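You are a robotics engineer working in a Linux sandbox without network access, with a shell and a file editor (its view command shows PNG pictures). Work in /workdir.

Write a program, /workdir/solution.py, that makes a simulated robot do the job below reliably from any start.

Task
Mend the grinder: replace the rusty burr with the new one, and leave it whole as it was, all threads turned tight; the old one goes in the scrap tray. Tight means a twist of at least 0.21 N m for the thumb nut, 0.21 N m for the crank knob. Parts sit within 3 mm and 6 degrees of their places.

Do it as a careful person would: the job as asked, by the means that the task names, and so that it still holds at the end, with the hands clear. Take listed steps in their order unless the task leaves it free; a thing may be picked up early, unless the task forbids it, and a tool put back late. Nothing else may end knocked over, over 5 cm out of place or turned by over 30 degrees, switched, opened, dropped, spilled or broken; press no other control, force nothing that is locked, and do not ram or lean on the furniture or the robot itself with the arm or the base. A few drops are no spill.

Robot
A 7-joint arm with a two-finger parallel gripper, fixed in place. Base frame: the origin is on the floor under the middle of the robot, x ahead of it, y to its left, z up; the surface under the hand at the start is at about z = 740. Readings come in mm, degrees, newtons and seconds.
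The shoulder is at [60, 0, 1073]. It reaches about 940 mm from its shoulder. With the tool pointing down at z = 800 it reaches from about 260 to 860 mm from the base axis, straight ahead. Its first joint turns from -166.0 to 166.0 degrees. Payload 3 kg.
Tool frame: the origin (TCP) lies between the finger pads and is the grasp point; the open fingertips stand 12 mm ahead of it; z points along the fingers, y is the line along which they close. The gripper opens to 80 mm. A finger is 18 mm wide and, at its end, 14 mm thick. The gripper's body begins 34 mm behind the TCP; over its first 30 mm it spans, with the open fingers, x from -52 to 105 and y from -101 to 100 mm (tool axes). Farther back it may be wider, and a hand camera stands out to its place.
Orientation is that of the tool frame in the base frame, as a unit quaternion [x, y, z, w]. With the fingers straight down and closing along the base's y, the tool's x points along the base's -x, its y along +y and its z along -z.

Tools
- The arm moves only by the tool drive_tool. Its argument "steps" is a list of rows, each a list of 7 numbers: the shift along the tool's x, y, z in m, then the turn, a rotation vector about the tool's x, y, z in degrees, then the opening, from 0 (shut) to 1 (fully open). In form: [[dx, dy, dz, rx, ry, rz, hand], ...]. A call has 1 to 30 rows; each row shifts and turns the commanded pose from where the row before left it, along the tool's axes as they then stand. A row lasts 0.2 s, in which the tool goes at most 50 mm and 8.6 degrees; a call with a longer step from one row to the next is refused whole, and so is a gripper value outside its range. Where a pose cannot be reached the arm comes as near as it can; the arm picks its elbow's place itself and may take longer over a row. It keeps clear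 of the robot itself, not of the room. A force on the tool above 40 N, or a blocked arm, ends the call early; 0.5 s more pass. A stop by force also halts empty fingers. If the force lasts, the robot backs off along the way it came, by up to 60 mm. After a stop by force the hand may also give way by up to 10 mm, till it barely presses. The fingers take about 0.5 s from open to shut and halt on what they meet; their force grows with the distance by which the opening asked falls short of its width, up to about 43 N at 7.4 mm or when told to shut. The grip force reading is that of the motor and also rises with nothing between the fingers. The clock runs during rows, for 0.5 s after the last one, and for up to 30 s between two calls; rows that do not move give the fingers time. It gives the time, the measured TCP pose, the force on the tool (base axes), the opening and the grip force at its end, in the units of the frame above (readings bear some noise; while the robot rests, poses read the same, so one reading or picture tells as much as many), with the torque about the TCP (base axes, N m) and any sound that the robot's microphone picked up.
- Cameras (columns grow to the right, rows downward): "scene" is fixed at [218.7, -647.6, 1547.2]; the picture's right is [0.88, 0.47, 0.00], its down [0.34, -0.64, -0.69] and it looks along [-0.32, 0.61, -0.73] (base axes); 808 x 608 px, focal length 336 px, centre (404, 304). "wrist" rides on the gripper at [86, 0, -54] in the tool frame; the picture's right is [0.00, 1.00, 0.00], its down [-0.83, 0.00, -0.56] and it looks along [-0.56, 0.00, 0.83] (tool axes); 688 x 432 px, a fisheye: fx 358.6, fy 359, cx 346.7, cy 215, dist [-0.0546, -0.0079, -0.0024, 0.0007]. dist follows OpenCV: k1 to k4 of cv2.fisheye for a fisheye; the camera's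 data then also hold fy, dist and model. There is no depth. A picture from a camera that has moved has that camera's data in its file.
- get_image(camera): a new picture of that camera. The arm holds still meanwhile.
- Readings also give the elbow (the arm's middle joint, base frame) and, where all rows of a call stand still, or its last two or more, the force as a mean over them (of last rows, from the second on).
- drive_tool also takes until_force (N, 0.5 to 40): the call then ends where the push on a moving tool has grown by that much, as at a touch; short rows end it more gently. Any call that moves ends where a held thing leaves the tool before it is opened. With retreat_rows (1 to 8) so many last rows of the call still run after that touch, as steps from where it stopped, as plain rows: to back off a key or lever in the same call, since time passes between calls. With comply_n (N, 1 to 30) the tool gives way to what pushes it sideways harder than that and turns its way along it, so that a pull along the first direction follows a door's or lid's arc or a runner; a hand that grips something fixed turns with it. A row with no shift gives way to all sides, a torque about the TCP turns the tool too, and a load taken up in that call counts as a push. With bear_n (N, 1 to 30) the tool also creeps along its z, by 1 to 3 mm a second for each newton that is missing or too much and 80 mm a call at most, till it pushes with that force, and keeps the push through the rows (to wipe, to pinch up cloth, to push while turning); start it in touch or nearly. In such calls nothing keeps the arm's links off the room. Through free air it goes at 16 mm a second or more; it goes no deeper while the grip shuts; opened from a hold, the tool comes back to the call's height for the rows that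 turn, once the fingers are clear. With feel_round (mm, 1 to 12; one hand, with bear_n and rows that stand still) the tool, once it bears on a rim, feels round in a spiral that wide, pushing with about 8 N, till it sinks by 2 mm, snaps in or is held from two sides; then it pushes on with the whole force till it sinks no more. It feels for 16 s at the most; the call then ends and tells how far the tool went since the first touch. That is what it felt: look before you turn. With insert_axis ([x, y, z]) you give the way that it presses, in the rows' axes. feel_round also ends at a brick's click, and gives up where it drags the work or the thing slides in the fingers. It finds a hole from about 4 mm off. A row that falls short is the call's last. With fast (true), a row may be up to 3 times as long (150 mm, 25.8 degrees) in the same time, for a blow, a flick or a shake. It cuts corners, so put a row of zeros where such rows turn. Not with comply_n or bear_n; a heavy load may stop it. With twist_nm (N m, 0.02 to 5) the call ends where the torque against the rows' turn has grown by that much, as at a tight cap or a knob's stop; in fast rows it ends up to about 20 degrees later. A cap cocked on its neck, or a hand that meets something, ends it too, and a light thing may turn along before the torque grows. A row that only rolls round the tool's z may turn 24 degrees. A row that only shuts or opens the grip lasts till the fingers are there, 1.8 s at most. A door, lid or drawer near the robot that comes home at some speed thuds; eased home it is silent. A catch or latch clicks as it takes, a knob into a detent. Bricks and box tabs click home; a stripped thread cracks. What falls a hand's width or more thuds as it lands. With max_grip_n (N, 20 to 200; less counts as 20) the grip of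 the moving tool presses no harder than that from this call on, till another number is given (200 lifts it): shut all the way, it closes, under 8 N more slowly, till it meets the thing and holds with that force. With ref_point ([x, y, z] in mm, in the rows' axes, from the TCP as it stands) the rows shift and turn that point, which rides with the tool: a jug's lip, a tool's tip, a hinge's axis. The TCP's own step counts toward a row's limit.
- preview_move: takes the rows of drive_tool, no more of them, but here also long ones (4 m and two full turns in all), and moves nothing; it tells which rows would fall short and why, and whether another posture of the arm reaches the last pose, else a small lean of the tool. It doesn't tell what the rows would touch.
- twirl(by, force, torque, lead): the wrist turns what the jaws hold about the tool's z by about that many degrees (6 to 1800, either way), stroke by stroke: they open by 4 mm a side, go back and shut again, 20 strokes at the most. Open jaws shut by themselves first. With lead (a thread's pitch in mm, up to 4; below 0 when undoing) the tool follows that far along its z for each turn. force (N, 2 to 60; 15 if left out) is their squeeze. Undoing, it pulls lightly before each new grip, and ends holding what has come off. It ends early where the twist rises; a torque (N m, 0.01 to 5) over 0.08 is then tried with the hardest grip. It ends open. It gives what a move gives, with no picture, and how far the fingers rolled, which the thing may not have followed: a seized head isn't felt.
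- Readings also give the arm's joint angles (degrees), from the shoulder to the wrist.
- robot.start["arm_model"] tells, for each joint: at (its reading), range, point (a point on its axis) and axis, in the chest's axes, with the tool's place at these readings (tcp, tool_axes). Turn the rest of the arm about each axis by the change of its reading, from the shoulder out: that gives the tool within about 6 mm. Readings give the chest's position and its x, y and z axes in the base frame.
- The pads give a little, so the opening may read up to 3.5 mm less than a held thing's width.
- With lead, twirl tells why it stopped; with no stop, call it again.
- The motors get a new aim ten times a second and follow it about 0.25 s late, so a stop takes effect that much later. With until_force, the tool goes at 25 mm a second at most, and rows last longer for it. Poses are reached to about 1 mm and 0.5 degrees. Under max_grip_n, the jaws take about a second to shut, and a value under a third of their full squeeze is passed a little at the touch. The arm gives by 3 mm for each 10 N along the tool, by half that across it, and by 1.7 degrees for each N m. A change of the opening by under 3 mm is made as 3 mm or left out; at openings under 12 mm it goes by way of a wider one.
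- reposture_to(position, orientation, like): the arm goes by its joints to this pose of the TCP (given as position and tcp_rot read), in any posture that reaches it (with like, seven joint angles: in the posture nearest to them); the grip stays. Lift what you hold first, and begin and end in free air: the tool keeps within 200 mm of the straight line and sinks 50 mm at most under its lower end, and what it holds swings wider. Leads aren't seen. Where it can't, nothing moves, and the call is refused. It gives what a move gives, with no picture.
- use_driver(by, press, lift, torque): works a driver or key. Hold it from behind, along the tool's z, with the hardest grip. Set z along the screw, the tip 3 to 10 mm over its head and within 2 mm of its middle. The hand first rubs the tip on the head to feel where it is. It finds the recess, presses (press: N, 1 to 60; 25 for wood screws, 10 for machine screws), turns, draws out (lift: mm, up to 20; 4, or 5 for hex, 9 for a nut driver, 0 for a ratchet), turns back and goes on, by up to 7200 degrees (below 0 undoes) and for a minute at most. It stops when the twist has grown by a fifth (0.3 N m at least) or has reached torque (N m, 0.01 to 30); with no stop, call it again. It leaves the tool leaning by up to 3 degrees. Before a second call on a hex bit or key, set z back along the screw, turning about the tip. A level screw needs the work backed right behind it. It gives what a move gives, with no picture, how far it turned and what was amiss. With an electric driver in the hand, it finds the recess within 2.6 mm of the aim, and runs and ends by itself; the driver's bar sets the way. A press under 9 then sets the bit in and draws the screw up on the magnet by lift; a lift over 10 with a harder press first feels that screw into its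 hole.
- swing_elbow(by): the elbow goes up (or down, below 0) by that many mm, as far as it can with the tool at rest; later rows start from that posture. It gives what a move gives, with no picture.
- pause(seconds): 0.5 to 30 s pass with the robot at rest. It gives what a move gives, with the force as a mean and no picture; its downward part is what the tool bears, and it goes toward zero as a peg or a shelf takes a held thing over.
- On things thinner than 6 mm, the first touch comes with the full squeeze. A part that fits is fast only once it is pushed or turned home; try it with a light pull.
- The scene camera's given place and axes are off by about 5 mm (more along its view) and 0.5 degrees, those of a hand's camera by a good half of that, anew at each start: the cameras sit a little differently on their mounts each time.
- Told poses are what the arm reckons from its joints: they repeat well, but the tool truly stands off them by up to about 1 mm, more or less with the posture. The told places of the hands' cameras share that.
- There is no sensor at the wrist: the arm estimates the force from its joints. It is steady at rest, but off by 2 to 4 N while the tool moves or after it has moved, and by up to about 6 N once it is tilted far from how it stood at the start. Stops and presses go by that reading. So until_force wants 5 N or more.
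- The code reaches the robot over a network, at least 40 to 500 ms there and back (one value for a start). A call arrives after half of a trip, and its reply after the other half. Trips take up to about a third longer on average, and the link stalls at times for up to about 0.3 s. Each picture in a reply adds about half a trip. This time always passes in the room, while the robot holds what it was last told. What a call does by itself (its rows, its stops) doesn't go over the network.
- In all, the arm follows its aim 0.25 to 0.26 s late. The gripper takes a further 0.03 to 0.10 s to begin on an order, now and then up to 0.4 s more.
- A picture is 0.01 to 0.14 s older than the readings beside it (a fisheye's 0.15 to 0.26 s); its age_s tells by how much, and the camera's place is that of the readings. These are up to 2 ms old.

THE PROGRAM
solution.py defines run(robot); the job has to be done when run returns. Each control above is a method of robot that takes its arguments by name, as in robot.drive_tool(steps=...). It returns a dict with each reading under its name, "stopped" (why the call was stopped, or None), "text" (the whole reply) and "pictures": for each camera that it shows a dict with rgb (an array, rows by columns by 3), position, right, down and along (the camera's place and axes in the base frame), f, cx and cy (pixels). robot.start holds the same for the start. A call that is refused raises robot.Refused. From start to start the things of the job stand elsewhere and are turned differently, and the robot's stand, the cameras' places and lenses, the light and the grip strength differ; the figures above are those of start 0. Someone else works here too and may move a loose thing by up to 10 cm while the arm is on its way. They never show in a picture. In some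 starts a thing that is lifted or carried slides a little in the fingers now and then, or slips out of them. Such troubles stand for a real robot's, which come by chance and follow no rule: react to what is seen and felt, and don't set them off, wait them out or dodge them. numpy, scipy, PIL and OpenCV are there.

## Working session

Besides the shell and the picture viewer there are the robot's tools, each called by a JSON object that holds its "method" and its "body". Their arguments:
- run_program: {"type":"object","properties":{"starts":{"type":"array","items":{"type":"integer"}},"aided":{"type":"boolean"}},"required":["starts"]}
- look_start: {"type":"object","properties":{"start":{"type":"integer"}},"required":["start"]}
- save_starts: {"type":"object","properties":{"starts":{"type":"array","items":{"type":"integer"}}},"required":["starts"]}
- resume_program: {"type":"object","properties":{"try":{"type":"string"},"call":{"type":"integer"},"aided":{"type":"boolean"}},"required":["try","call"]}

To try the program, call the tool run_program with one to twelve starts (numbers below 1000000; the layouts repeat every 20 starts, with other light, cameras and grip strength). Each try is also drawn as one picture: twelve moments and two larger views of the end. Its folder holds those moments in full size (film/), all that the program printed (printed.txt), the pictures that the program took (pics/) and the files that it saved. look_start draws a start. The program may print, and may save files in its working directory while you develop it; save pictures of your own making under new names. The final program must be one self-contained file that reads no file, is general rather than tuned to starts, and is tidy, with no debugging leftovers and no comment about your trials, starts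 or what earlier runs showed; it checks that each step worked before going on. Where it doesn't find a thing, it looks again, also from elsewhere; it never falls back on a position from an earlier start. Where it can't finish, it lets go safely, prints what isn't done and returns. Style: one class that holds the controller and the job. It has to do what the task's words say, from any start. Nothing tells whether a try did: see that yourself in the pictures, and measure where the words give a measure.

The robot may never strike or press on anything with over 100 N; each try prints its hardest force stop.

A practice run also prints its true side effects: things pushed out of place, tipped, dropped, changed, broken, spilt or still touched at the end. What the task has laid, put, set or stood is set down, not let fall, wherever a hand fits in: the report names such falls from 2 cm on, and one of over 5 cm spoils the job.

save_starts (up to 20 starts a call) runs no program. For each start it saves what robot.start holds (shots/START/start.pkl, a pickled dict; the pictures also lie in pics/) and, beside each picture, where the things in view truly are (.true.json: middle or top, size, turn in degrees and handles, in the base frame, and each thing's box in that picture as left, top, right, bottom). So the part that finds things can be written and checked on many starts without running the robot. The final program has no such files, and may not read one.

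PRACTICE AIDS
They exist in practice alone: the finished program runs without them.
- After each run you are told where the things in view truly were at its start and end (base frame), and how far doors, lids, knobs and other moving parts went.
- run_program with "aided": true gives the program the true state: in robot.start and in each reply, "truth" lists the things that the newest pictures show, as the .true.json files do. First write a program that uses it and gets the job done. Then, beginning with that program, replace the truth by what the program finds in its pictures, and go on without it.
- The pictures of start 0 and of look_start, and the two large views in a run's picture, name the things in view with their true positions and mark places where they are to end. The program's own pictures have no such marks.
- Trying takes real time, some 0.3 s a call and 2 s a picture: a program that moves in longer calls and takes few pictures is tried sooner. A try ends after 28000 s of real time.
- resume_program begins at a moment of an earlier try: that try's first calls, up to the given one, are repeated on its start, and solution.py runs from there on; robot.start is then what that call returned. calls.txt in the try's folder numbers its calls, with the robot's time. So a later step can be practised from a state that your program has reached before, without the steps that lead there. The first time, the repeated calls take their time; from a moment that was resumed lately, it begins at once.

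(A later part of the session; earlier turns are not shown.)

```bash
cd /workdir && cat src/a_head.py src/b_geom.py src/c_parts.py src/e_arm.py
```

```text
"""Mend the cocoa grinder: strip it, swap the cone burr, and build it up again.

Every part is a small solid model whose edges are fitted to pictures of the hand
camera: on the grinder, on the bench and between the fingers.  The knob, crank,
bridge and nuts are gripped from above.  The shaft is longer than the fingers, so
the hopper and the burrs are gripped with the hand leaning far over.

Lengths are in mm and angles in degrees.  Poses are 4 x 4 matrices in the base
frame.  A part's origin is the middle of its foot.  The grinder's frame has its
origin on the bench under the shaft, x through the thumb nuts, y along the crank.
"""
from collections import namedtuple
from itertools import product

import cv2
import numpy as np
from scipy import ndimage
from scipy.optimize import least_squares
from scipy.spatial.transform import Rotation


# ---------------------------------------------------------------- poses

def pose(x=0.0, y=0.0, z=0.0, rx=0.0, ry=0.0, rz=0.0):
    """The pose with this shift and this rotation vector."""
    out = np.eye(4)
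    out[:3, :3] = Rotation.from_rotvec([rx, ry, rz], degrees=True).as_matrix()
    out[:3, 3] = x, y, z
    return out


def between(a, b):
    """The shift and rotation vector that lead from pose a to pose b, in a's axes."""
    step = np.linalg.inv(a) @ b
    return np.r_[step[:3, 3], Rotation.from_matrix(step[:3, :3]).as_rotvec(degrees=True)]


def blend(a, b, share):
    """The pose that lies this share of the straight way from a to b."""
    return a @ pose(*share * between(a, b))


def apply(frame, points):
    return np.asarray(points, float) @ frame[:3, :3].T + frame[:3, 3]


def raised(frame, dz):
    return pose(z=dz) @ frame


def at_height(frame, z):
    return raised(frame, z - frame[2, 3])


def yaw_of(frame):
    return np.degrees(np.arctan2(frame[1, 0], frame[0, 0]))


def tilt_of(frame):
    return np.degrees(np.arccos(np.clip(frame[2, 2], -1, 1)))


def upright(frame):
    return pose(*frame[:3, 3], rz=yaw_of(frame))


def wrap(angle, period=360.0):
    return (angle + period / 2) % period - period / 2


def hand_pose(x, y, z, heading, lean=0.0):
    """Fingers down, the camera's side toward heading, fingertips leaning that way too."""
    return pose(x, y, z, rz=heading) @ pose(rx=180) @ pose(ry=lean)


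def grid(*axes):
    return np.stack(np.meshgrid(*axes, indexing="ij"), -1).reshape(-1, len(axes)).astype(float)


def span(reach, step):
    """Evenly spaced values from -reach to reach, with zero among them."""
    count = int(reach // step)
    return np.arange(-count, count + 1) * float(step)


def attitudes(period, most, step):
    """Turns about step apart, tilted by most at most, for a thing that looks the same after a spin of period."""
    tilts = [(tilt, way) for tilt in np.arange(0, most + 1, step)
             for way in np.linspace(0, 360, 1 + int(360 * np.sin(np.radians(tilt)) / step), endpoint=False)]
    return [pose(rz=way) @ pose(rx=tilt) @ pose(rz=spin - way)
            for tilt, way in tilts for spin in span(period / 2, step)]


# ---------------------------------------------------------------- solid models

Solid = namedtuple("Solid", "is_round x y a b z0 z1")
Shape = namedtuple("Shape", "solids bores edges")


def rod(radius, z0, z1, x=0.0, y=0.0, top=None):
    """An upright cylinder, or a cone that ends in the radius top."""
    return Solid(True, x, y, radius, radius if top is None else top, z0, z1)


def slab(half_x, half_y, z0, z1, x=0.0, y=0.0):
    return Solid(False, x, y, half_x, half_y, z0, z1)


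def in_solids(solids, points, grow=0.0):
    hit = np.zeros(points.shape[:-1], bool)
    for s in solids:
        x, y, z = points[..., 0] - s.x, points[..., 1] - s.y, points[..., 2]
        if s.is_round:
            within = x * x + y * y < (s.a + (s.b - s.a) * (z - s.z0) / (s.z1 - s.z0) + grow) ** 2
        else:
            within = (abs(x) < s.a + grow) & (abs(y) < s.b + grow)
        hit |= within & (z >= s.z0 - grow) & (z <= s.z1 + grow)
    return hit


def in_shape(shape, points, grow=0.0):
    return in_solids(shape.solids, points, grow) & ~in_solids(shape.bores, points, -grow)


def outline(s, z, step):
    """Points round a solid at the height z, and their outward normals."""
    if s.is_round:
        radius = s.a + (s.b - s.a) * (z - s.z0) / (s.z1 - s.z0)
        angles = np.linspace(0, 2 * np.pi, max(16, int(2 * np.pi * radius / step)), endpoint=False)
        normals = np.c_[np.cos(angles), np.sin(angles), 0 * angles]
        return radius * normals + [s.x, s.y, z], normals
    sides = grid([-s.a, s.a], span(s.b - 0.9, min(step, s.b / 3)), [0])
    ends = grid(span(s.a - 0.9, min(step, s.a / 3)), [-s.b, s.b], [0])
    normals = np.vstack([np.sign(sides) * [1, 0, 0], np.sign(ends) * [0, 1, 0]])
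    return np.vstack([sides, ends]) + [s.x, s.y, z], normals


def corners(solids, step):
    """Points round the feet and tops of these solids."""
    return np.vstack([outline(s, z, step)[0] for s in solids for z in (s.z0, s.z1)])


def model(solids, bores=(), step=1.5, plain=()):
    """A shape with its edges, as rows of point, tangent and surface normal.

    Creases have a zero normal.  The other rows lie on round walls and show only
    where a wall turns away from the camera.  Plain solids get no edges.
    """
    body = Shape([*solids, *plain], bores, None)
    up = np.array([0.0, 0.0, 1.0])
    around = np.radians(np.arange(7.5, 360, 15))[:, None, None]
    rows = []
    for s in [*solids, *bores]:
        for z in (s.z0, s.z1):
            points, normals = outline(s, z, step)
            filled = in_shape(body, points + 0.3 * (np.cos(around) * normals + np.sin(around) * up)).mean(0)
            crease = (abs(filled - 0.5) > 0.05) & (abs(filled - 0.5) < 0.45)
            rows.append(np.c_[points, np.cross(up, normals), 0 * normals][crease])
    for s in (s for s in solids if s.is_round):
        slope = (s.b - s.a) / (s.z1 - s.z0)
        for z in np.arange(s.z0 + step / 2, s.z1, step):
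            points, normals = outline(s, z, (s.a + slope * (z - s.z0)) / 8)
            bare = ~in_shape(body, points + 0.3 * normals)
            rows.append(np.c_[points, np.c_[up + slope * normals, normals - slope * up] / np.hypot(1, slope)][bare])
    return body._replace(edges=np.vstack(rows))


def joined(items):
    """One shape made of several, each shifted by its x and z."""
    def moved(field):
        return [s._replace(x=s.x + x, z0=s.z0 + z, z1=s.z1 + z) for shape, x, z in items for s in shape[field]]
    return Shape(moved(0), moved(1), np.vstack([shape.edges + [x, 0, z, *[0] * 6] for shape, x, z in items]))


def skin(solids, step):
    """Points all over these solids, about step apart."""
    clouds = []
    for s in solids:
        limits = ((s.x - s.a, s.x + s.a), (s.y - s.b, s.y + s.b), (s.z0, s.z1))
        points = grid(*(np.linspace(low, high, 2 + int((high - low) / step)) for low, high in limits))
        clouds.append(points[in_solids([s], points, 3) & ~in_solids([s], points, -step / 2)])
    return np.vstack(clouds)


# ---------------------------------------------------------------- the things of the job

POSTS = (66, -66)
BASE = model([slab(88.3, 54.2, -1, 10), rod(40, 10, 44), rod(6, 68, 122.5), rod(3, 134.5, 148)]
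             + [rod(6, 10, 14.4, x, y) for x in (-76, 76) for y in (-42, 42)]
             + [rod(r, z0, z1, x) for x in POSTS for r, z0, z1 in ((10, 10, 60), (3, 60, 78))],
             [rod(30.5, 34, 44.01)], step=2.5,
             plain=[slab(89, 55, -3, 0), slab(16, 14, 10, 24, y=-52), rod(9, 14, 32, 37, -37),
                    slab(6, 6, 34, 68), slab(4.2, 4.2, 122.5, 134.5)])
KNOB = model([rod(15.5, 5.3, 17.1, top=15), rod(7.8, 0, 5.3)], [rod(3.3, 0, 14)], plain=[rod(14.9, 17.1, 19.5, top=5)])
CRANK = model([slab(11, 11.1, 0.5, 11.5), slab(7.5, 44, 0.8, 8, y=44), rod(9, 8, 31, y=79, top=11.5),
               rod(11.5, 31, 52, y=79, top=10)], [slab(4.2, 4.2, 0.5, 11.5)], plain=[rod(10, 52, 56, y=79, top=7.5)])
BRIDGE = model([rod(12, 0, 17.5), slab(29, 5.9, 0, 5)], [rod(6.8, 0, 17.5)])
NUT = model([rod(13.65, 4.5, 14.9, top=13.8), rod(6.6, 0, 4.5)], [rod(3.4, 0, 14.9)])
HOPPER = model([rod(29, 5, 45), rod(31, 0, 5), slab(66, 10.6, 0, 5)] + [rod(13, 0, 5, x) for x in POSTS],
               [rod(21.7, 5, 45, top=25.1), rod(20, 0, 5)] + [rod(4, 0, 5, x) for x in POSTS])
RING = model([rod(29, 0, 26)], [rod(17, 20, 26, top=21.6), rod(23, 0, 20, top=17)])
NEW_CONE, OLD_CONE = (model([rod(foot, 0, 8), rod(foot, 8, 18, top=hub), rod(hub, 18, 29.8)],
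                            [slab(bore, bore, 0, 29.8)]) for foot, hub, bore in ((20.2, 12.2, 6.55), (20.85, 12, 6.7)))
TRAY = model([slab(70, 54.5, 1, 24)], [slab(68, 52.5, 2.5, 24)], step=4)

# Colours are ranges of log(red / green) and log(green / blue), less those of the bench.
USUAL_BENCH_HUE = (0.2, 0.4)
WOOD, RED, GREEN = (-0.09, 0.09, -0.15, 0.15), (0.4, 2, -0.7, 0.1), (-2, -0.35, -0.5, 0.5)
BRASS, STEEL, RUST = (-0.15, 0.35, 0.16, 2), (-0.4, -0.08, -0.8, -0.2), (0.08, 0.5, -0.45, -0.02)

# seat: x and z on the grinder.  period: the turn after which it looks the same (0 if round).
# width, opening: of the jaws.  heights: of the grip over its foot, upright and leaning.
# turns: headings of the hand, from the part's x, with which it fits at the grinder.
# rims: heights on the grinder where it may catch on its way down.  thread: its turns (of 1 mm).
Part = namedtuple("Part", "shape colour period seat width opening heights turns rims thread", defaults=[0] * 7)
ANY_TURN = tuple(range(0, 360, 15))
PARTS = {
    "knob": Part(KNOB, RED, 0, (0, 134.5), 31, 44, (14,), ANY_TURN, (148,), 6.5),
    "crank": Part(CRANK, STEEL, 360, (0, 122.5), 22.5, 38, (14,), (-90,), (134.5,)),
    "bridge": Part(BRIDGE, BRASS, 180, (0, 105), 23.3, 38, (16,), (0, 180), (134.5, 122.5)),
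    "right nut": Part(NUT, BRASS, 0, (66, 66), 26.3, 38, (16.5,), ANY_TURN, (78,), 6),
    "left nut": Part(NUT, BRASS, 0, (-66, 66), 26.3, 38, (16.5,), ANY_TURN, (78,), 6),
    "hopper": Part(HOPPER, GREEN, 180, (0, 60), 57, 78, (38, 42), (90,), (78,)),
    "ring": Part(RING, STEEL, 0, (0, 34), 57, 67, (18, 29), (90,), (44,)),
    "rusty burr": Part(OLD_CONE, RUST, 90, (0, 38), 23.1, 44, (32, 34), (0, 90, 180, 270), ()),
    "new burr": Part(NEW_CONE, STEEL, 90, (0, 38), 23.1, 44, (32, 34), (0, 90, 180, 270), (122.5, 102, 68, 47.5)),
    "tray": Part(TRAY, RED, 180),
}
# For a part that has fallen over: where to grip it, and the turns about its own axis at which it may lie.
Fall = namedtuple("Fall", "waist spins")
FALLS = {
    "knob": Fall((0, 0, 14), (0,)),
    "crank": Fall((0, 79, 34), (-90, 90, 0, 180)),
    "bridge": Fall((0, 0, 7), (-11, 0, 11, 90)),
    "right nut": Fall((0, 0, 13), (0,)),
    "left nut": Fall((0, 0, 13), (0,)),
    "hopper": Fall((0, 0, 36), (-13, 0, 13, 90)),
    "ring": Fall((0, 0, 20), (0,)),
    "rusty burr": Fall((0, 0, 29), (0, 30, 60)),
    "new burr": Fall((0, 0, 29), (0, 30, 60)),
}
TWINS = {"rusty burr": "new burr", "new burr": "rusty burr"}
STRIP = ("knob", "crank", "bridge", "right nut", "left nut", "hopper", "ring", "rusty burr")
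BUILD = ("new burr", "ring", "hopper", "left nut", "right nut", "bridge", "crank", "knob")
# The nuts are tightened by turns once both are down; one nut tightened alone would cock the hopper.
TIGHTEN_AFTER = {"right nut": ("right nut", "left nut", "right nut"), "knob": ("knob",)}
WHOLE = joined([(BASE, 0, 0)] + [(PARTS[name].shape, *PARTS[name].seat) for name in STRIP[:-1]])

LEAN = 55.0
GRIP = 40.0
TIGHT, NIPPED = 0.35, 0.5
FREE_TURNS = 5.9
EDGE_FAINT, EDGE_CLEAR = 0.02, 0.06


# ---------------------------------------------------------------- the arm's ways

HAND = skin([slab(26, 101, -100, -34), slab(13, 21, -80, -42, x=-39), slab(22, 15, -92, -47, x=89),
             slab(25, 10, -105, -70, x=45), rod(46, -260, -105)], 12)
WRIST = skin([rod(55, -46, 125)], 18)
LEANING_BEARING = 100.0


def course_of(hand, shoulder):
    """A hand's pose as range, azimuth, height, bearing (heading less azimuth) and lean.

    The bearing is unwrapped within what the last joint allows.
    """
    x, y = hand[:2, 3] - shoulder[:2]
    azimuth, heading = np.degrees([np.arctan2(y, x), np.arctan2(hand[0, 1], -hand[1, 1])])
    lean = np.degrees(np.arctan2(hand[2, 0], -hand[2, 2]))
    least = -30 if lean > 40 else 40
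    return np.array([np.hypot(x, y), azimuth, hand[2, 3], (heading - azimuth - least) % 360 + least, lean])


def hand_at(course, shoulder):
    reach, azimuth, z, bearing, lean = course
    x, y = shoulder[:2] + reach * np.array([np.cos(np.radians(azimuth)), np.sin(np.radians(azimuth))])
    return hand_pose(x, y, z, azimuth + bearing, lean)


def wrist_of(hand, shoulder):
    """About where the wrist joint is when the elbow stands high, with z along its axis."""
    root, along = apply(hand, [0, 0, -207]), hand[:3, 2]
    outward = (root - shoulder) * [1, 1, 0]
    axis = np.cross(along, shoulder + 200 * outward / np.linalg.norm(outward) + [0, 0, 250] - root)
    axis /= np.linalg.norm(axis)
    across = np.cross(axis, along)
    return np.vstack([np.column_stack([along, across, axis, root + 88 * across]), [0, 0, 0, 1]])


def spare_reach(hand, shoulder):
    """By how much a pose lies within the arm's reach; below zero if a joint's range forbids it."""
    reach, _, _, bearing, lean = course_of(hand, shoulder)
    outward = lean * np.cos(np.radians(bearing))
    allowed = 8 < bearing < 140 if lean > 40 else 68 < bearing < 378 and outward < reach / 14 - 6
    stretch = np.linalg.norm(wrist_of(hand, shoulder)[:3, 3] - shoulder)
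    return min(stretch - 300, 714 - stretch) if allowed else -1.0


def eased(count):
    """Shares of a way for about count even steps, starting and ending gently."""
    steps = np.r_[0.4, np.ones(int(np.ceil(count))), 0.4] if count > 2 else np.ones(int(np.ceil(count)))
    return np.cumsum(steps) / steps.sum()


def line(start, goal, pace=30.0):
    step = between(start, goal)
    count = max(np.linalg.norm(step[:3]) / pace, np.linalg.norm(step[3:]) / 8, 0.1)
    return [blend(start, goal, share) for share in eased(count)]


def sweep(start, goal, shoulder):
    """Poses round the shoulder from start to goal.

    The hand turns far only while it is plumb, and leans far over or rights itself only while it points
    sideways.  That keeps the wrist high and off its limits.
    """
    first, last = course_of(start, shoulder), course_of(goal, shoulder)
    stops = [first, last]
    if (first[4] > 40) != (last[4] > 40):
        reach, azimuth, z = (first[:3] + last[:3]) / 2
        stops[1:1] = [np.array([np.clip(reach, 480, 620), azimuth, z, LEANING_BEARING, end[4] * (end[4] > 40)])
                      for end in stops]
    for end, neighbour, index in ((last, stops[-2], -1), (first, stops[1], 1)):
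        if 5 < abs(end[4]) <= 40 and abs(end[3] - neighbour[3]) > 45:
            stops.insert(index, np.array([min(end[0], 720), *end[1:4], 0]))
    way = [hand_at(first, shoulder)]
    for a, b in zip(stops, stops[1:]):
        reach, azimuth, _, bearing, lean = b - a
        count = max(np.hypot(reach, max(a[0], b[0]) * np.radians(azimuth)) / 36, np.hypot(azimuth + bearing, lean) / 8)
        way += [hand_at(a + share * (b - a), shoulder) for share in eased(count + 0.01)]
    return way


def roll(hand, angle):
    """Poses that turn the hand about its own axis, clockwise from above."""
    count = int(np.ceil(abs(angle) / 23.5))
    return [hand @ pose(rz=angle * (k + 1) / count) for k in range(count)]


def grip_on(part, frame, heading, lean):
    """The hand's pose for gripping an upright part."""
    leaning = lean > 40
    x, y, z = frame[:3, 3] + [0, 0, part.heights[int(leaning)]]
    return hand_pose(x, y, z, heading) @ pose(x=-4 * leaning, ry=lean)


def pad_axes(hand):
    """Level axes at the grasp point, with y along the line on which the fingers close."""
    return hand @ pose(ry=-np.degrees(np.arctan2(hand[2, 0], -hand[2, 2])))


def rests(name):
    """The ways in which a thing may lie on a level top, its middle over the origin; the likeliest come first."""
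    shape, turns = PARTS[name].shape, [pose()]
    if name in FALLS:
        tilts = (90, 110, 36, 162, 18, 144, 54, 72, 127)
        turns += [pose(rx=180)] + [pose(rx=tilt) @ pose(rz=spin) for tilt, spin in product(tilts, FALLS[name].spins)]
    turns = [turn @ pose(z=-np.median(shape.edges[:, 2])) for turn in turns]
    return [raised(turn, -apply(turn, corners(shape.solids, 2))[:, 2].min()) for turn in turns]


def rescue_grips(name, frame):
    """Grips on a part that lies anyhow, best first: the hand's pose, its opening, and the lean that rights it most."""
    shape, lying = PARTS[name].shape, 20 < tilt_of(frame) < 160
    points = apply(frame, np.vstack([shape.edges[:, :3], corners(shape.solids, 2)]))
    x, y, z = np.maximum(apply(frame, FALLS[name].waist), [-np.inf, -np.inf, points[:, 2].min() + 17])
    heading = np.degrees(np.arctan2(*frame[1::-1, 2 if lying else 1]))
    grips = []
    for lift, turn, lean in product((0, 3, 6), range(0, 360, 30), (0, 12, -12, 25, -25, 38)):
        hand = hand_pose(x, y, z + lift, heading + turn, lean)
        local = apply(np.linalg.inv(hand), points)
        across = local[(abs(local[:, 0]) < 10) & (local[:, 2] < 13), 1]
        if len(across) and 12 < np.ptp(across) < 68 and local[:, 2].min() > -33:
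            tilt, final = min((tilt_of(hand @ pose(ry=final - lean) @ np.linalg.inv(hand) @ frame), final)
                              for final in (-25, -12, 0, 12, 25, 38, 52))
            askew = turn % 180 != 0 and (lying or PARTS[name].period == 180)
            cost = tilt + 4 * lift + abs(lean) / 10 + askew * (60 + abs(wrap(turn, 90)))
            grips.append((cost, hand @ pose(y=across.min() + np.ptp(across) / 2), np.ptp(across) + 12, final))
    return [grip[1:] for grip in sorted(grips, key=lambda grip: grip[0])]
```

```bash
cd /workdir && sed -n 1,430p src/f_job.py
```

```text
# ---------------------------------------------------------------- controller and job

ALOFT = 1090.0
CAUGHT = 1.7  # a hand that stays this far short of its aim bears on something
CELL = 5
MAP_STEPS = span(700, CELL)
ON_BENCH, ANYHOW = (4, 4, 0.1, 1e-3, 1e-3, 8), (3, 3, 3, 6, 6, 6)


class Mender:
    """Drives the arm, keeps track of where things are, and does the job.

    A step that goes wrong raises RuntimeError; it is then tried afresh from what the camera shows.
    """

    def __init__(self, robot):
        self.robot = robot
        self.shoulder = np.add(robot.start["chest position"], robot.start["arm_model"]["point"][0])
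        self.note(robot.start)
        self.aim, self.opening, self.cramped = self.tool, 80.0, False
        self.mount = np.eye(4)
        self.grinder = self.bench_hue = self.bare = self.backdrop = None
        self.at, self.mounted = {}, set(STRIP)
        self.holding = self.held = None

    # ------------------------------------------------------------ moving

    def note(self, reading):
        self.reading = reading
        self.tool = pose(*reading["position"], *Rotation.from_quat(reading["tcp_rot"]).as_rotvec(degrees=True))

    def drive(self, way, **options):
        """Goes through pairs of pose and opening; tells whether it got to the end."""
        for first in range(0, len(way), 30):
            rows, aim = [], self.aim
            for goal, opening in way[first:first + 30]:
                step, aim = between(aim, goal), goal
                rows.append(np.round([*step[:3] / 1000, *step[3:], opening / 80], 7).tolist())
            self.note(self.robot.drive_tool(steps=rows, **options))
            self.aim, self.opening = self.tool if self.reading["stopped"] else aim, opening
            if self.holding and self.reading["width"] < 0.6 * PARTS[self.holding].width:
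                name, self.holding = self.holding, None
                self.at[name] = self.tool @ self.held
                raise RuntimeError(f"the {name} slipped out of the fingers")
            if self.reading["stopped"]:
                return False
        return True

    def move(self, poses):
        """Goes through free air and comes to rest.  The aim follows what is read, so errors don't add up."""
        for way, allowed in ((poses, 12), (poses[-1:], 4)):
            if not self.drive([(goal, self.opening) for goal in line(self.aim, way[0]) + way[1:] + way[-1:] * 2]):
                raise RuntimeError("the hand was stopped on its way")
            error = np.linalg.norm(between(self.aim, self.tool))
            self.aim = blend(self.aim, self.tool, 1 if error > 4 else 0.3)
            if error <= 4:
                return
            if error > allowed:
                self.cramped = True
                raise RuntimeError("the hand fell short of its goal")

    def press(self, goal, pace=5.0, **options):
        """Goes toward a pose that may lie in touch; gives by how much the hand stays above it."""
        self.drive([(step, self.opening) for step in line(self.aim, goal, pace) + [goal]], **options)
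        return self.tool[2, 3] - goal[2, 3]

    def creep(self, goal, force=12):
        """Goes up or down till something is in the way; gives by how much the hand stays above the goal.

        The force reading is rough, so a stop counts only if the hand then fails to follow a further small step.
        """
        for _ in range(30):
            gap = abs(self.press(goal, 8, until_force=force))
            if not self.reading["stopped"] or abs(self.press(blend(self.aim, goal, 3 / max(gap, 3)), 3)) > CAUGHT:
                break
        return self.tool[2, 3] - goal[2, 3]

    def jaws(self, opening, **options):
        self.drive([(self.aim, opening)] * 2, **options)

    def straighten(self):
        """Where the arm has crept round or fallen short, lifts the hand high and takes an easy posture."""
        _, azimuth, _, bearing, lean = course_of(self.aim, self.shoulder)
        limits = (100, 161) if lean > 40 or self.holding else (55, 120)
        if not self.cramped and (np.abs(self.reading["joint angles"])[[2, 4]] < limits).all():
            return
        self.cramped = False
        self.drive([(step, self.opening) for step in line(self.aim, at_height(self.aim, ALOFT))])
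        bearing = np.clip(bearing, 130, 280)
        goal = hand_at([560, azimuth, ALOFT, bearing, 0], self.shoulder)
        self.note(self.robot.reposture_to(position=goal[:3, 3].tolist(),
                                          orientation=Rotation.from_matrix(goal[:3, :3]).as_quat().tolist(),
                                          like=[float(azimuth), 5, 0, 115, 0, 60, float(180 - bearing)]))
        self.aim = self.tool

    def travel(self, goal):
        """Goes straight up, across over everything that is known, and straight down."""
        self.straighten()
        way = sweep(self.aim, goal, self.shoulder)
        height = max(self.aim[2, 3], goal[2, 3])
        if self.backdrop is not None:
            tops = np.maximum(self.tops(), self.grinder[2, 3])
            height = max(height, *(step[2, 3] + 14 - self.headroom(step, tops) for step in way))
        way = [at_height(step, height) for step in way]
        self.move(line(self.aim, way[0]) + way + way[-1:] + line(way[-1], goal))

    # ------------------------------------------------------------ what is where

    def seat(self, name):
        x, z = PARTS[name].seat
        return self.grinder @ pose(x, 0, z)

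    def things(self, *but):
        """Shapes and poses of all that stands about, but for the named parts and the held one."""
        loose = [(PARTS[name].shape, frame) for name, frame in self.at.items() if name not in (*but, self.holding)]
        return [(BASE, self.grinder)] + loose

    def cells(self, points):
        steps = (apply(np.linalg.inv(self.grinder), points)[..., :2] - MAP_STEPS[0]) / CELL
        return tuple(np.clip(np.rint(steps).astype(int), 0, len(MAP_STEPS) - 1).T)

    def map_points(self, height=0.0):
        return apply(self.grinder, grid(MAP_STEPS, MAP_STEPS, [height])).reshape(len(MAP_STEPS), -1, 3)

    def tops(self, *but, margin=2):
        """Map of the heights of things, widened by some cells; zero over bare bench."""
        tops = self.backdrop.copy()
        for shape, frame in self.things(*but):
            points = apply(frame, shape.edges[:, :3])
            np.maximum.at(tops, self.cells(points), points[:, 2])
        return ndimage.maximum_filter(tops, 2 * margin + 1)

    def bulk(self, opening=None):
        """Points all over the hand and its load, in the tool's frame."""
        jaws = corners(fingers(self.reading["width"] if opening is None else opening), 4)
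        load = [apply(self.held, PARTS[self.holding].shape.edges[::3, :3])] if self.holding else []
        return np.vstack([HAND, jaws, *load])

    def headroom(self, hand, tops, opening=None):
        """How far the hand, the wrist and the load stay above the map's things."""
        points = np.vstack([apply(hand, self.bulk(opening)), apply(wrist_of(hand, self.shoulder), WRIST)])
        return (points[:, 2] - tops[self.cells(points)]).min()

    def over_grinder(self, x, y, z, turn, lean=0.0):
        return self.grinder @ hand_pose(x, y, z, turn, lean)

    def within_reach(self, hand):
        course = course_of(hand, self.shoulder)
        return hand_at([np.clip(course[0], 380, 720), *course[1:]], self.shoulder)

    def with_headroom(self, hand):
        return raised(hand, max(0, 14 - self.headroom(hand, self.tops(), self.opening)))

    def vantage(self, hand):
        return self.with_headroom(self.within_reach(hand))

    # ------------------------------------------------------------ looking

    def shoot(self):
        picture = self.robot.get_image(camera="wrist")["pictures"]["wrist"]
        return develop(picture, self.mount, self.tool, self.reading["width"])

    def look_from(self, hand):
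        self.travel(hand)
        return self.shoot()

    def find_grinder(self):
        azimuth = course_of(self.tool, self.shoulder)[1]
        for swing in (0, -35, 35, -70, 70, -105, 105):
            view = hand_at([450, np.clip(azimuth + swing, -120, 120), 1120, 180, 0], self.shoulder)
            sure, self.grinder = spot_grinder(self.look_from(view), 740)
            if sure > 0.55:
                return
        raise RuntimeError("the grinder is not to be seen")

    def survey(self):
        """Measures the grinder and the camera's mount, maps the bench, and finds the loose things."""
        self.mount, self.backdrop = np.eye(4), None
        self.find_grinder()
        high = [self.within_reach(self.over_grinder(0, y, 340, turn))
                for y, turn in ((-200, -90), (-70, 0), (-70, 180))]
        near = [self.over_grinder(*view) for view in ((0, -10, 250, 75), (40, 0, 215, 0), (0, 0, 225, 0, 35),
                                                      (0, -40, 215, -90), (-40, 0, 215, 180), (0, 0, 225, 180, 35))]
        shots = [self.look_from(view) for view in high[:2] + near + high[2:]]
        rough = refine(shots, WHOLE, self.grinder, [9, 9, 9, 0.01, 0.01, 5], reaches=(20, 12))
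        self.mount, self.grinder, shots = calibrate(shots, WHOLE, upright(rough))
        if agreement(shots, WHOLE, self.grinder) < 0.5:
            raise RuntimeError("the pictures of the grinder don't agree")
        self.at = {name: self.seat(name) for name in STRIP}
        self.map_bench(shots)
        wide = shots[:2] + shots[-1:]
        for name in ("tray", "new burr"):
            places = [place for shot in wide for place in self.blots(name, shot)]
            if not (self.spot(name, wide, places, rests(name)[:1]) or self.hunt(name)):
                raise RuntimeError(f"the {name} is not to be seen")

    def map_bench(self, shots):
        """Notes where bare wood is.  What stands behind the grinder counts as a tall board leaning back."""
        nearby = apply(self.grinder, outline(rod(140, 0, 1), 0, 5)[0])
        self.bench_hue = np.median([hue(pick_pixels(shot.rgb, project(shot, nearby))) for shot in shots[:2]], (0, 1))
        points = self.map_points()
        wood, red = ([pick_pixels(coloured(shot, colour, self.bench_hue), project(shot, points)) for shot in shots]
                     for colour in (WOOD, RED))
        plate = in_solids([slab(95, 70, -1, 1)], apply(np.linalg.inv(self.grinder), points))
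        self.bare = ~ndimage.binary_opening(~np.any(wood + [np.sum(red, 0) > 2, plate], 0), np.ones((9, 9)))
        depth = CELL * np.cumsum(~self.bare & (MAP_STEPS > 0), axis=1)
        self.bare &= depth == 0
        self.backdrop = np.where(depth > 0, self.grinder[2, 3] + np.minimum(15 + 2.2 * depth, 270), 0)

    def tinted(self, name, shot):
        """Mask of the pixels that have a thing's colour or gleam."""
        return coloured(shot, PARTS[name].colour, self.bench_hue) | (shot.rgb[..., 1] > 240) & shot.room

    def is_twin(self, name, shots, frame):
        """Whether the colour at this pose is rather that of the other part with the same shape."""
        own, other = (sum(self.tinted(which, shot)[covered(shot, PARTS[name].shape.solids, frame)].sum()
                          for shot in shots) for which in (name, TWINS.get(name, name)))
        return other > own

    def blots(self, name, shot):
        """Places on the bench where the shot shows a thing's colour, or something that is neither wood nor known."""
        part, points = PARTS[name], self.map_points()
        known = [ndimage.binary_dilation(covered(shot, shape.solids, frame), iterations=3)
                 for shape, frame in self.things(name)]
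        light = shot.rgb[..., 1]
        contrast = abs(np.log((light + 8) / (cv2.medianBlur(light.astype(np.uint8), 101) + 8.0)))
        odd = (~coloured(shot, WOOD, self.bench_hue) | (contrast > 0.45)) & ~np.any(known, 0)
        own = self.tinted(name, shot) & ~np.any(known[1:], 0)
        size, height = part.shape.solids[0].a / CELL, np.median(part.shape.edges[:, 2])
        marks = pick_pixels((0.5 * odd + 0.5 * own) * shot.room, project(shot, points + [0, 0, height]))
        score = ndimage.gaussian_filter(marks, 0.6 * size) - 1.3 * ndimage.gaussian_filter(marks, 2 * size)
        near = np.linalg.norm(points - shot.camera[:3, 3], axis=2) < 680
        in_reach = np.linalg.norm(points - self.shoulder, axis=2) < 990
        return [points[cell] for cell in peaks(score * (self.bare & near & in_reach), 0.12, 8, 3)]

    def likeliest(self, name, shots, starts, slack):
        """Of the fits from these starts that sink neither into the bench nor into the grinder, the best."""
        shape, fixed, fits = PARTS[name].shape, self.things(name, *self.at.keys() - self.mounted), [(0.0, None)]
        for start in starts:
            sure, frame = best_fit(shots, shape, [start], slack, self.things(name))
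            points = apply(frame, corners(shape.solids, 2))
            sunk = [in_shape(other, apply(np.linalg.inv(place), points), -3) for other, place in fixed]
            if np.any(sunk, 0).mean() < 0.04 and points[:, 2].min() > self.grinder[2, 3] - 2.5:
                fits.append((sure, frame))
        return max(fits, key=lambda fit: fit[0])

    def spot(self, name, shots, places, ways):
        """Looks for a loose thing about these places, lying in one of these ways; tells whether it is there."""
        part, others, level = PARTS[name], self.things(name), self.grinder[2, 3]
        best, slack = (0.6, ANYHOW) if len(ways) > 1 else (0.53, ON_BENCH)
        found = None
        for place, way in product(places, ways):
            period = 360 if 5 < tilt_of(way) < 175 else part.period
            frames = [pose(*place, rz=yaw) @ way for yaw in range(0, period or 1, 10)]
            by_plate = in_solids([slab(120, 85, -1, 1)], apply(np.linalg.inv(self.grinder), place))
            shifts = grid(span(30, 2), span(30, 2), (0, 5, 10) if by_plate else (0,))
            starts = search(shots, part.shape, frames, shifts, others, keep=2)
            sure, frame = self.likeliest(name, shots, starts, slack)
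            if sure > best + 0.03 and not self.is_twin(name, shots, frame):
                best, found = sure, frame
        if found is None:
            return False
        standing = tilt_of(found) < 5 and found[2, 3] < level + 2.5
        self.at[name] = at_height(upright(found), level) if standing else found
        self.mounted.discard(name)
        return True

    def examine(self, name, place):
        """Looks for a thing at one place, from close by and from three sides; first for parts it may have pushed."""
        reach, azimuth, z = course_of(pose(*place), self.shoulder)[:3]
        views = [hand_at([reach, azimuth, z + 100, bearing, 0], self.shoulder) for bearing in (320, 200, 80)]
        shots = [self.look_from(self.vantage(view)) for view in views]
        for other in sorted(self.at.keys() - self.mounted - {name, "tray"}):
            was, standing = self.at[other][:3, 3], rests(other)[:1]
            if np.linalg.norm(was - place) < 100 and not self.spot(other, shots, [was], standing):
                self.spot(other, shots, [place], standing)
        return self.spot(name, shots, [place], rests(name))

    def hunt(self, name):
        """Looks for a thing on the bench: about where it was, then from one high place after another."""
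        places = [(0, -200, -90), (0, -50, 180), (0, -50, 0), (-300, -150, -90), (300, -150, -90), (0, -50, 75)]
        views = [self.over_grinder(x, y, 300, turn) for x, y, turn in places]
        if name in self.at:
            x, y, _ = apply(np.linalg.inv(self.grinder), self.at[name][:3, 3])
            views.insert(0, self.over_grinder(x, y - 50, 210, -90))
        examined = []
        for view in views:
            for place in self.blots(name, self.look_from(self.vantage(view))):
                if all(np.linalg.norm(place - other) > 20 for other in examined):
                    examined.append(place)
                    if self.examine(name, place):
                        return True
        return False

    def lumps(self, name, shots):
        """Points over the grinder's plate where several shots show a part's colour, small known things aside."""
        axes = span(99, 3), span(66, 3), np.arange(15, 165, 3)
        points = apply(self.grinder, grid(*axes)).reshape(*map(len, axes), 3)
        votes = 0
        for shot in shots:
            known = [covered(shot, [s for s in shape.solids if min(s.a, s.b) < 16], frame)
                     for shape, frame in self.things(name, "hopper")]
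            own = self.tinted(name, shot) & ~ndimage.binary_dilation(np.any(known, 0), iterations=2)
            votes = votes + pick_pixels(own, project(shot, points)) / len(shots)
        return [points[cell] for cell in peaks(ndimage.gaussian_filter(votes ** 2, 1.5), 0.15, 6, 3)]

    def spot_on_grinder(self, name, anywhere):
        """Looks for a part on the grinder: on its axis, caught askew there, or anywhere that its colour shows."""
        part, seat, others = PARTS[name], self.seat(name), self.things(name)
        views = ((0, -10, 250, 75), (0, 0, 225, 180, 35), (0, -10, 225, -90, 15), (0, 0, 225, 0, 35))
        shots = [self.look_from(self.over_grinder(*view)) for view in views]
        middle, nearby = pose(z=np.median(part.shape.edges[:, 2])), grid(*[span(15, 3)] * 3)
        rises = grid([0], [0], np.arange(0, self.clear_height(name) - seat[2, 3] - 10, 1.5))
        trials = [(seat @ middle, 0, 6, rises), (raised(seat, 9) @ middle, 24, 8, nearby)]
        if anywhere:
            trials += [(pose(*lump), 180, 18, nearby) for lump in self.lumps(name, shots)]
        best, found = 0.5, None
        for place, most, step, shifts in trials:
            frames = [place @ turn @ np.linalg.inv(middle) for turn in attitudes(part.period, most, step)]
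            starts = search(shots, part.shape, frames, shifts, others, keep=5)
            sure, frame = self.likeliest(name, shots, [seat] + starts, ANYHOW)
            if sure > best + 0.05:
                best, found = sure, frame
            if best > 0.68:
                break
        if found is not None:
            self.at[name] = found
            self.mounted.discard(name)
            if tilt_of(found) < 30 and np.linalg.norm((found - seat)[:2, 3]) < part.shape.bores[0].a:
                self.mounted.add(name)
        return found is not None

    def confirm(self, name, shots, least=0.44):
        """Measures a standing part about where it is thought to be; tells whether the last shot shows it there."""
        part, others = PARTS[name], self.things(name)
        slack = [*ON_BENCH[:5], ON_BENCH[5] if part.period else 1e-3]
        frames = [self.at[name] @ pose(rz=turn) for turn in span(20 if part.period else 0, 5)]
        starts = frames[::2] + search(shots[:1], part.shape, frames, grid(span(8, 1), span(8, 1), [0]), others)
        frame = best_fit(shots, part.shape, starts, slack, others)[1]
        there = best_fit(shots[-1:], part.shape, [frame], slack, others)[0] > least
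        if there:
            self.at[name] = frame
        return there

    def seen_seat(self, name, shot):
        """A part's seat as this shot shows the grinder, which takes out the arm's error in this posture."""
        others = self.things()[1:] + ([(PARTS[name].shape, self.tool @ self.held)] if self.holding else [])
        grinder = refine([shot], BASE, self.grinder, [1, 1, 0.02, 1e-3, 1e-3, 0.2], others, reaches=(4, 2.5, 2))
        return grinder @ np.linalg.inv(self.grinder) @ self.seat(name)

    def check_hold(self, shot):
        """Measures the held part between the fingers; gives how far it has tipped.

        It counts as having spun, slid far or tipped only where that fits clearly better.
        """
        part, others, axes = PARTS[self.holding], self.things(), pad_axes(self.tool)
        before = self.tool @ self.held
        spin = 5 if part.period else 1e-3
        slack = [0.1, 0.3, 1.0 if tilt_of(self.tool) > 140 else 0.05, 0.02, 0.02, spin]
        sure, frame = best_fit([shot], part.shape, [before], slack, others, axes)
        spun = [before @ pose(rz=angle) for angle in span(21, 7) if part.period == 180]
        fit = best_fit([shot], part.shape, spun, slack, others, axes)
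        if fit[0] > sure + 0.04:
            sure, frame = fit
        for aside, tip, gain in ((0, 0, 0.12), (10, 20, 0.22)):
            tipped = [axes @ pose(ry=angle) @ np.linalg.inv(axes) @ frame for angle in span(tip, 4)]
            slides = grid(span(aside, 0.7), [0], span(12, 0.5)) @ axes[:3, :3].T
            slack = [0.1 + aside / 5, 0.3, 2, 0.02, 0.02 + tip / 5, spin]
            fit = best_fit([shot], part.shape, search([shot], part.shape, tipped, slides, others), slack, others, axes)
            if fit[0] > sure + gain:
                sure, frame = fit
        self.held = np.linalg.inv(self.tool) @ frame
        return np.linalg.norm(between(before, frame)[3:5])

    # ------------------------------------------------------------ gripping

    def seat_grips(self, name):
        """The hand's poses for a part in its seat, best first."""
        part, seat = PARTS[name], self.seat(name)
        yaw = yaw_of(seat)
        if part.thread:
            return [grip_on(part, seat, yaw + (0 if part.seat[0] > 0 else 180), 0)]
        if len(part.heights) == 1:
            return [grip_on(part, seat, yaw + turn, 0) for turn in part.turns]
        easy = wrap(course_of(seat, self.shoulder)[1] + 20 - yaw - 90)
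        clear_of_studs = 15 if name == "ring" else 22
        return [grip_on(part, seat, yaw + 90 + np.clip(easy, -clear_of_studs, clear_of_studs), LEAN)]

    def grinder_grip(self, name):
        """The hand's pose for a part as it is on the grinder; leaning, it comes from where the shaft leaves it room."""
        part, seat, hand = PARTS[name], self.seat(name), self.seat_grips(name)[0]
        shift = (self.at[name] - seat)[:3] @ [0, 0, part.heights[-1], 1]
        if len(part.heights) > 1:
            turns = range(0, 101, 20)
        else:
            turns = [wrap(yaw_of(self.at[name]) - yaw_of(seat), part.period) if part.period else 0]
        hands = [pose(*shift) @ seat @ pose(rz=turn) @ np.linalg.inv(seat) @ hand for turn in turns]
        return min(hands, key=lambda h: (spare_reach(h, self.shoulder) < 0, max(shift @ pad_axes(h)[:3, 0], 9)))

    def free_grip(self, name, choices, least):
        """Of pairs of heading and lean for gripping a loose part, the first with ample room, or else the roomiest."""
        part, tops, into = PARTS[name], self.tops(name), np.linalg.inv(self.at[name])
        hands = [grip_on(part, self.at[name], *choice) for choice in choices]
        hands = [hand for hand in hands if not in_solids(part.shape.solids, apply(into @ hand, HAND), 8).any()]
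        rooms = [min(spare_reach(hand, self.shoulder), self.headroom(hand, tops, part.opening), 15) for hand in hands]
        return hands[np.argmax(rooms)] if max(rooms) > least else None

    def look_before(self, name, hand):
        """Opens the fingers for a part and looks down at it from over the hand's pose for gripping it."""
        self.opening = PARTS[name].opening
        view = raised(hand, 55)
        if tilt_of(hand) > 175 and spare_reach(view @ pose(x=-45), self.shoulder) > 15:
            view = view @ pose(x=-45)
        return self.look_from(self.with_headroom(view))

    def lower_to(self, hand):
        above, near = at_height(hand, self.aim[2, 3]), raised(hand, 28)
        self.move(line(self.aim, above) + [above] + line(above, near))
        if self.creep(hand) > 2:
            raise RuntimeError("something is in the fingers' way")
        self.move([hand])

    def close_on(self, name):
        """Grips a part.  If it stands askew, the pads square it up."""
        self.jaws(0, max_grip_n=GRIP)
        held = np.linalg.inv(self.tool) @ self.at[name]
        axis = held[:3, 2]
        if not -2.5 < self.reading["width"] - PARTS[name].width < 2.5 + 35 * abs(axis[1]):
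```

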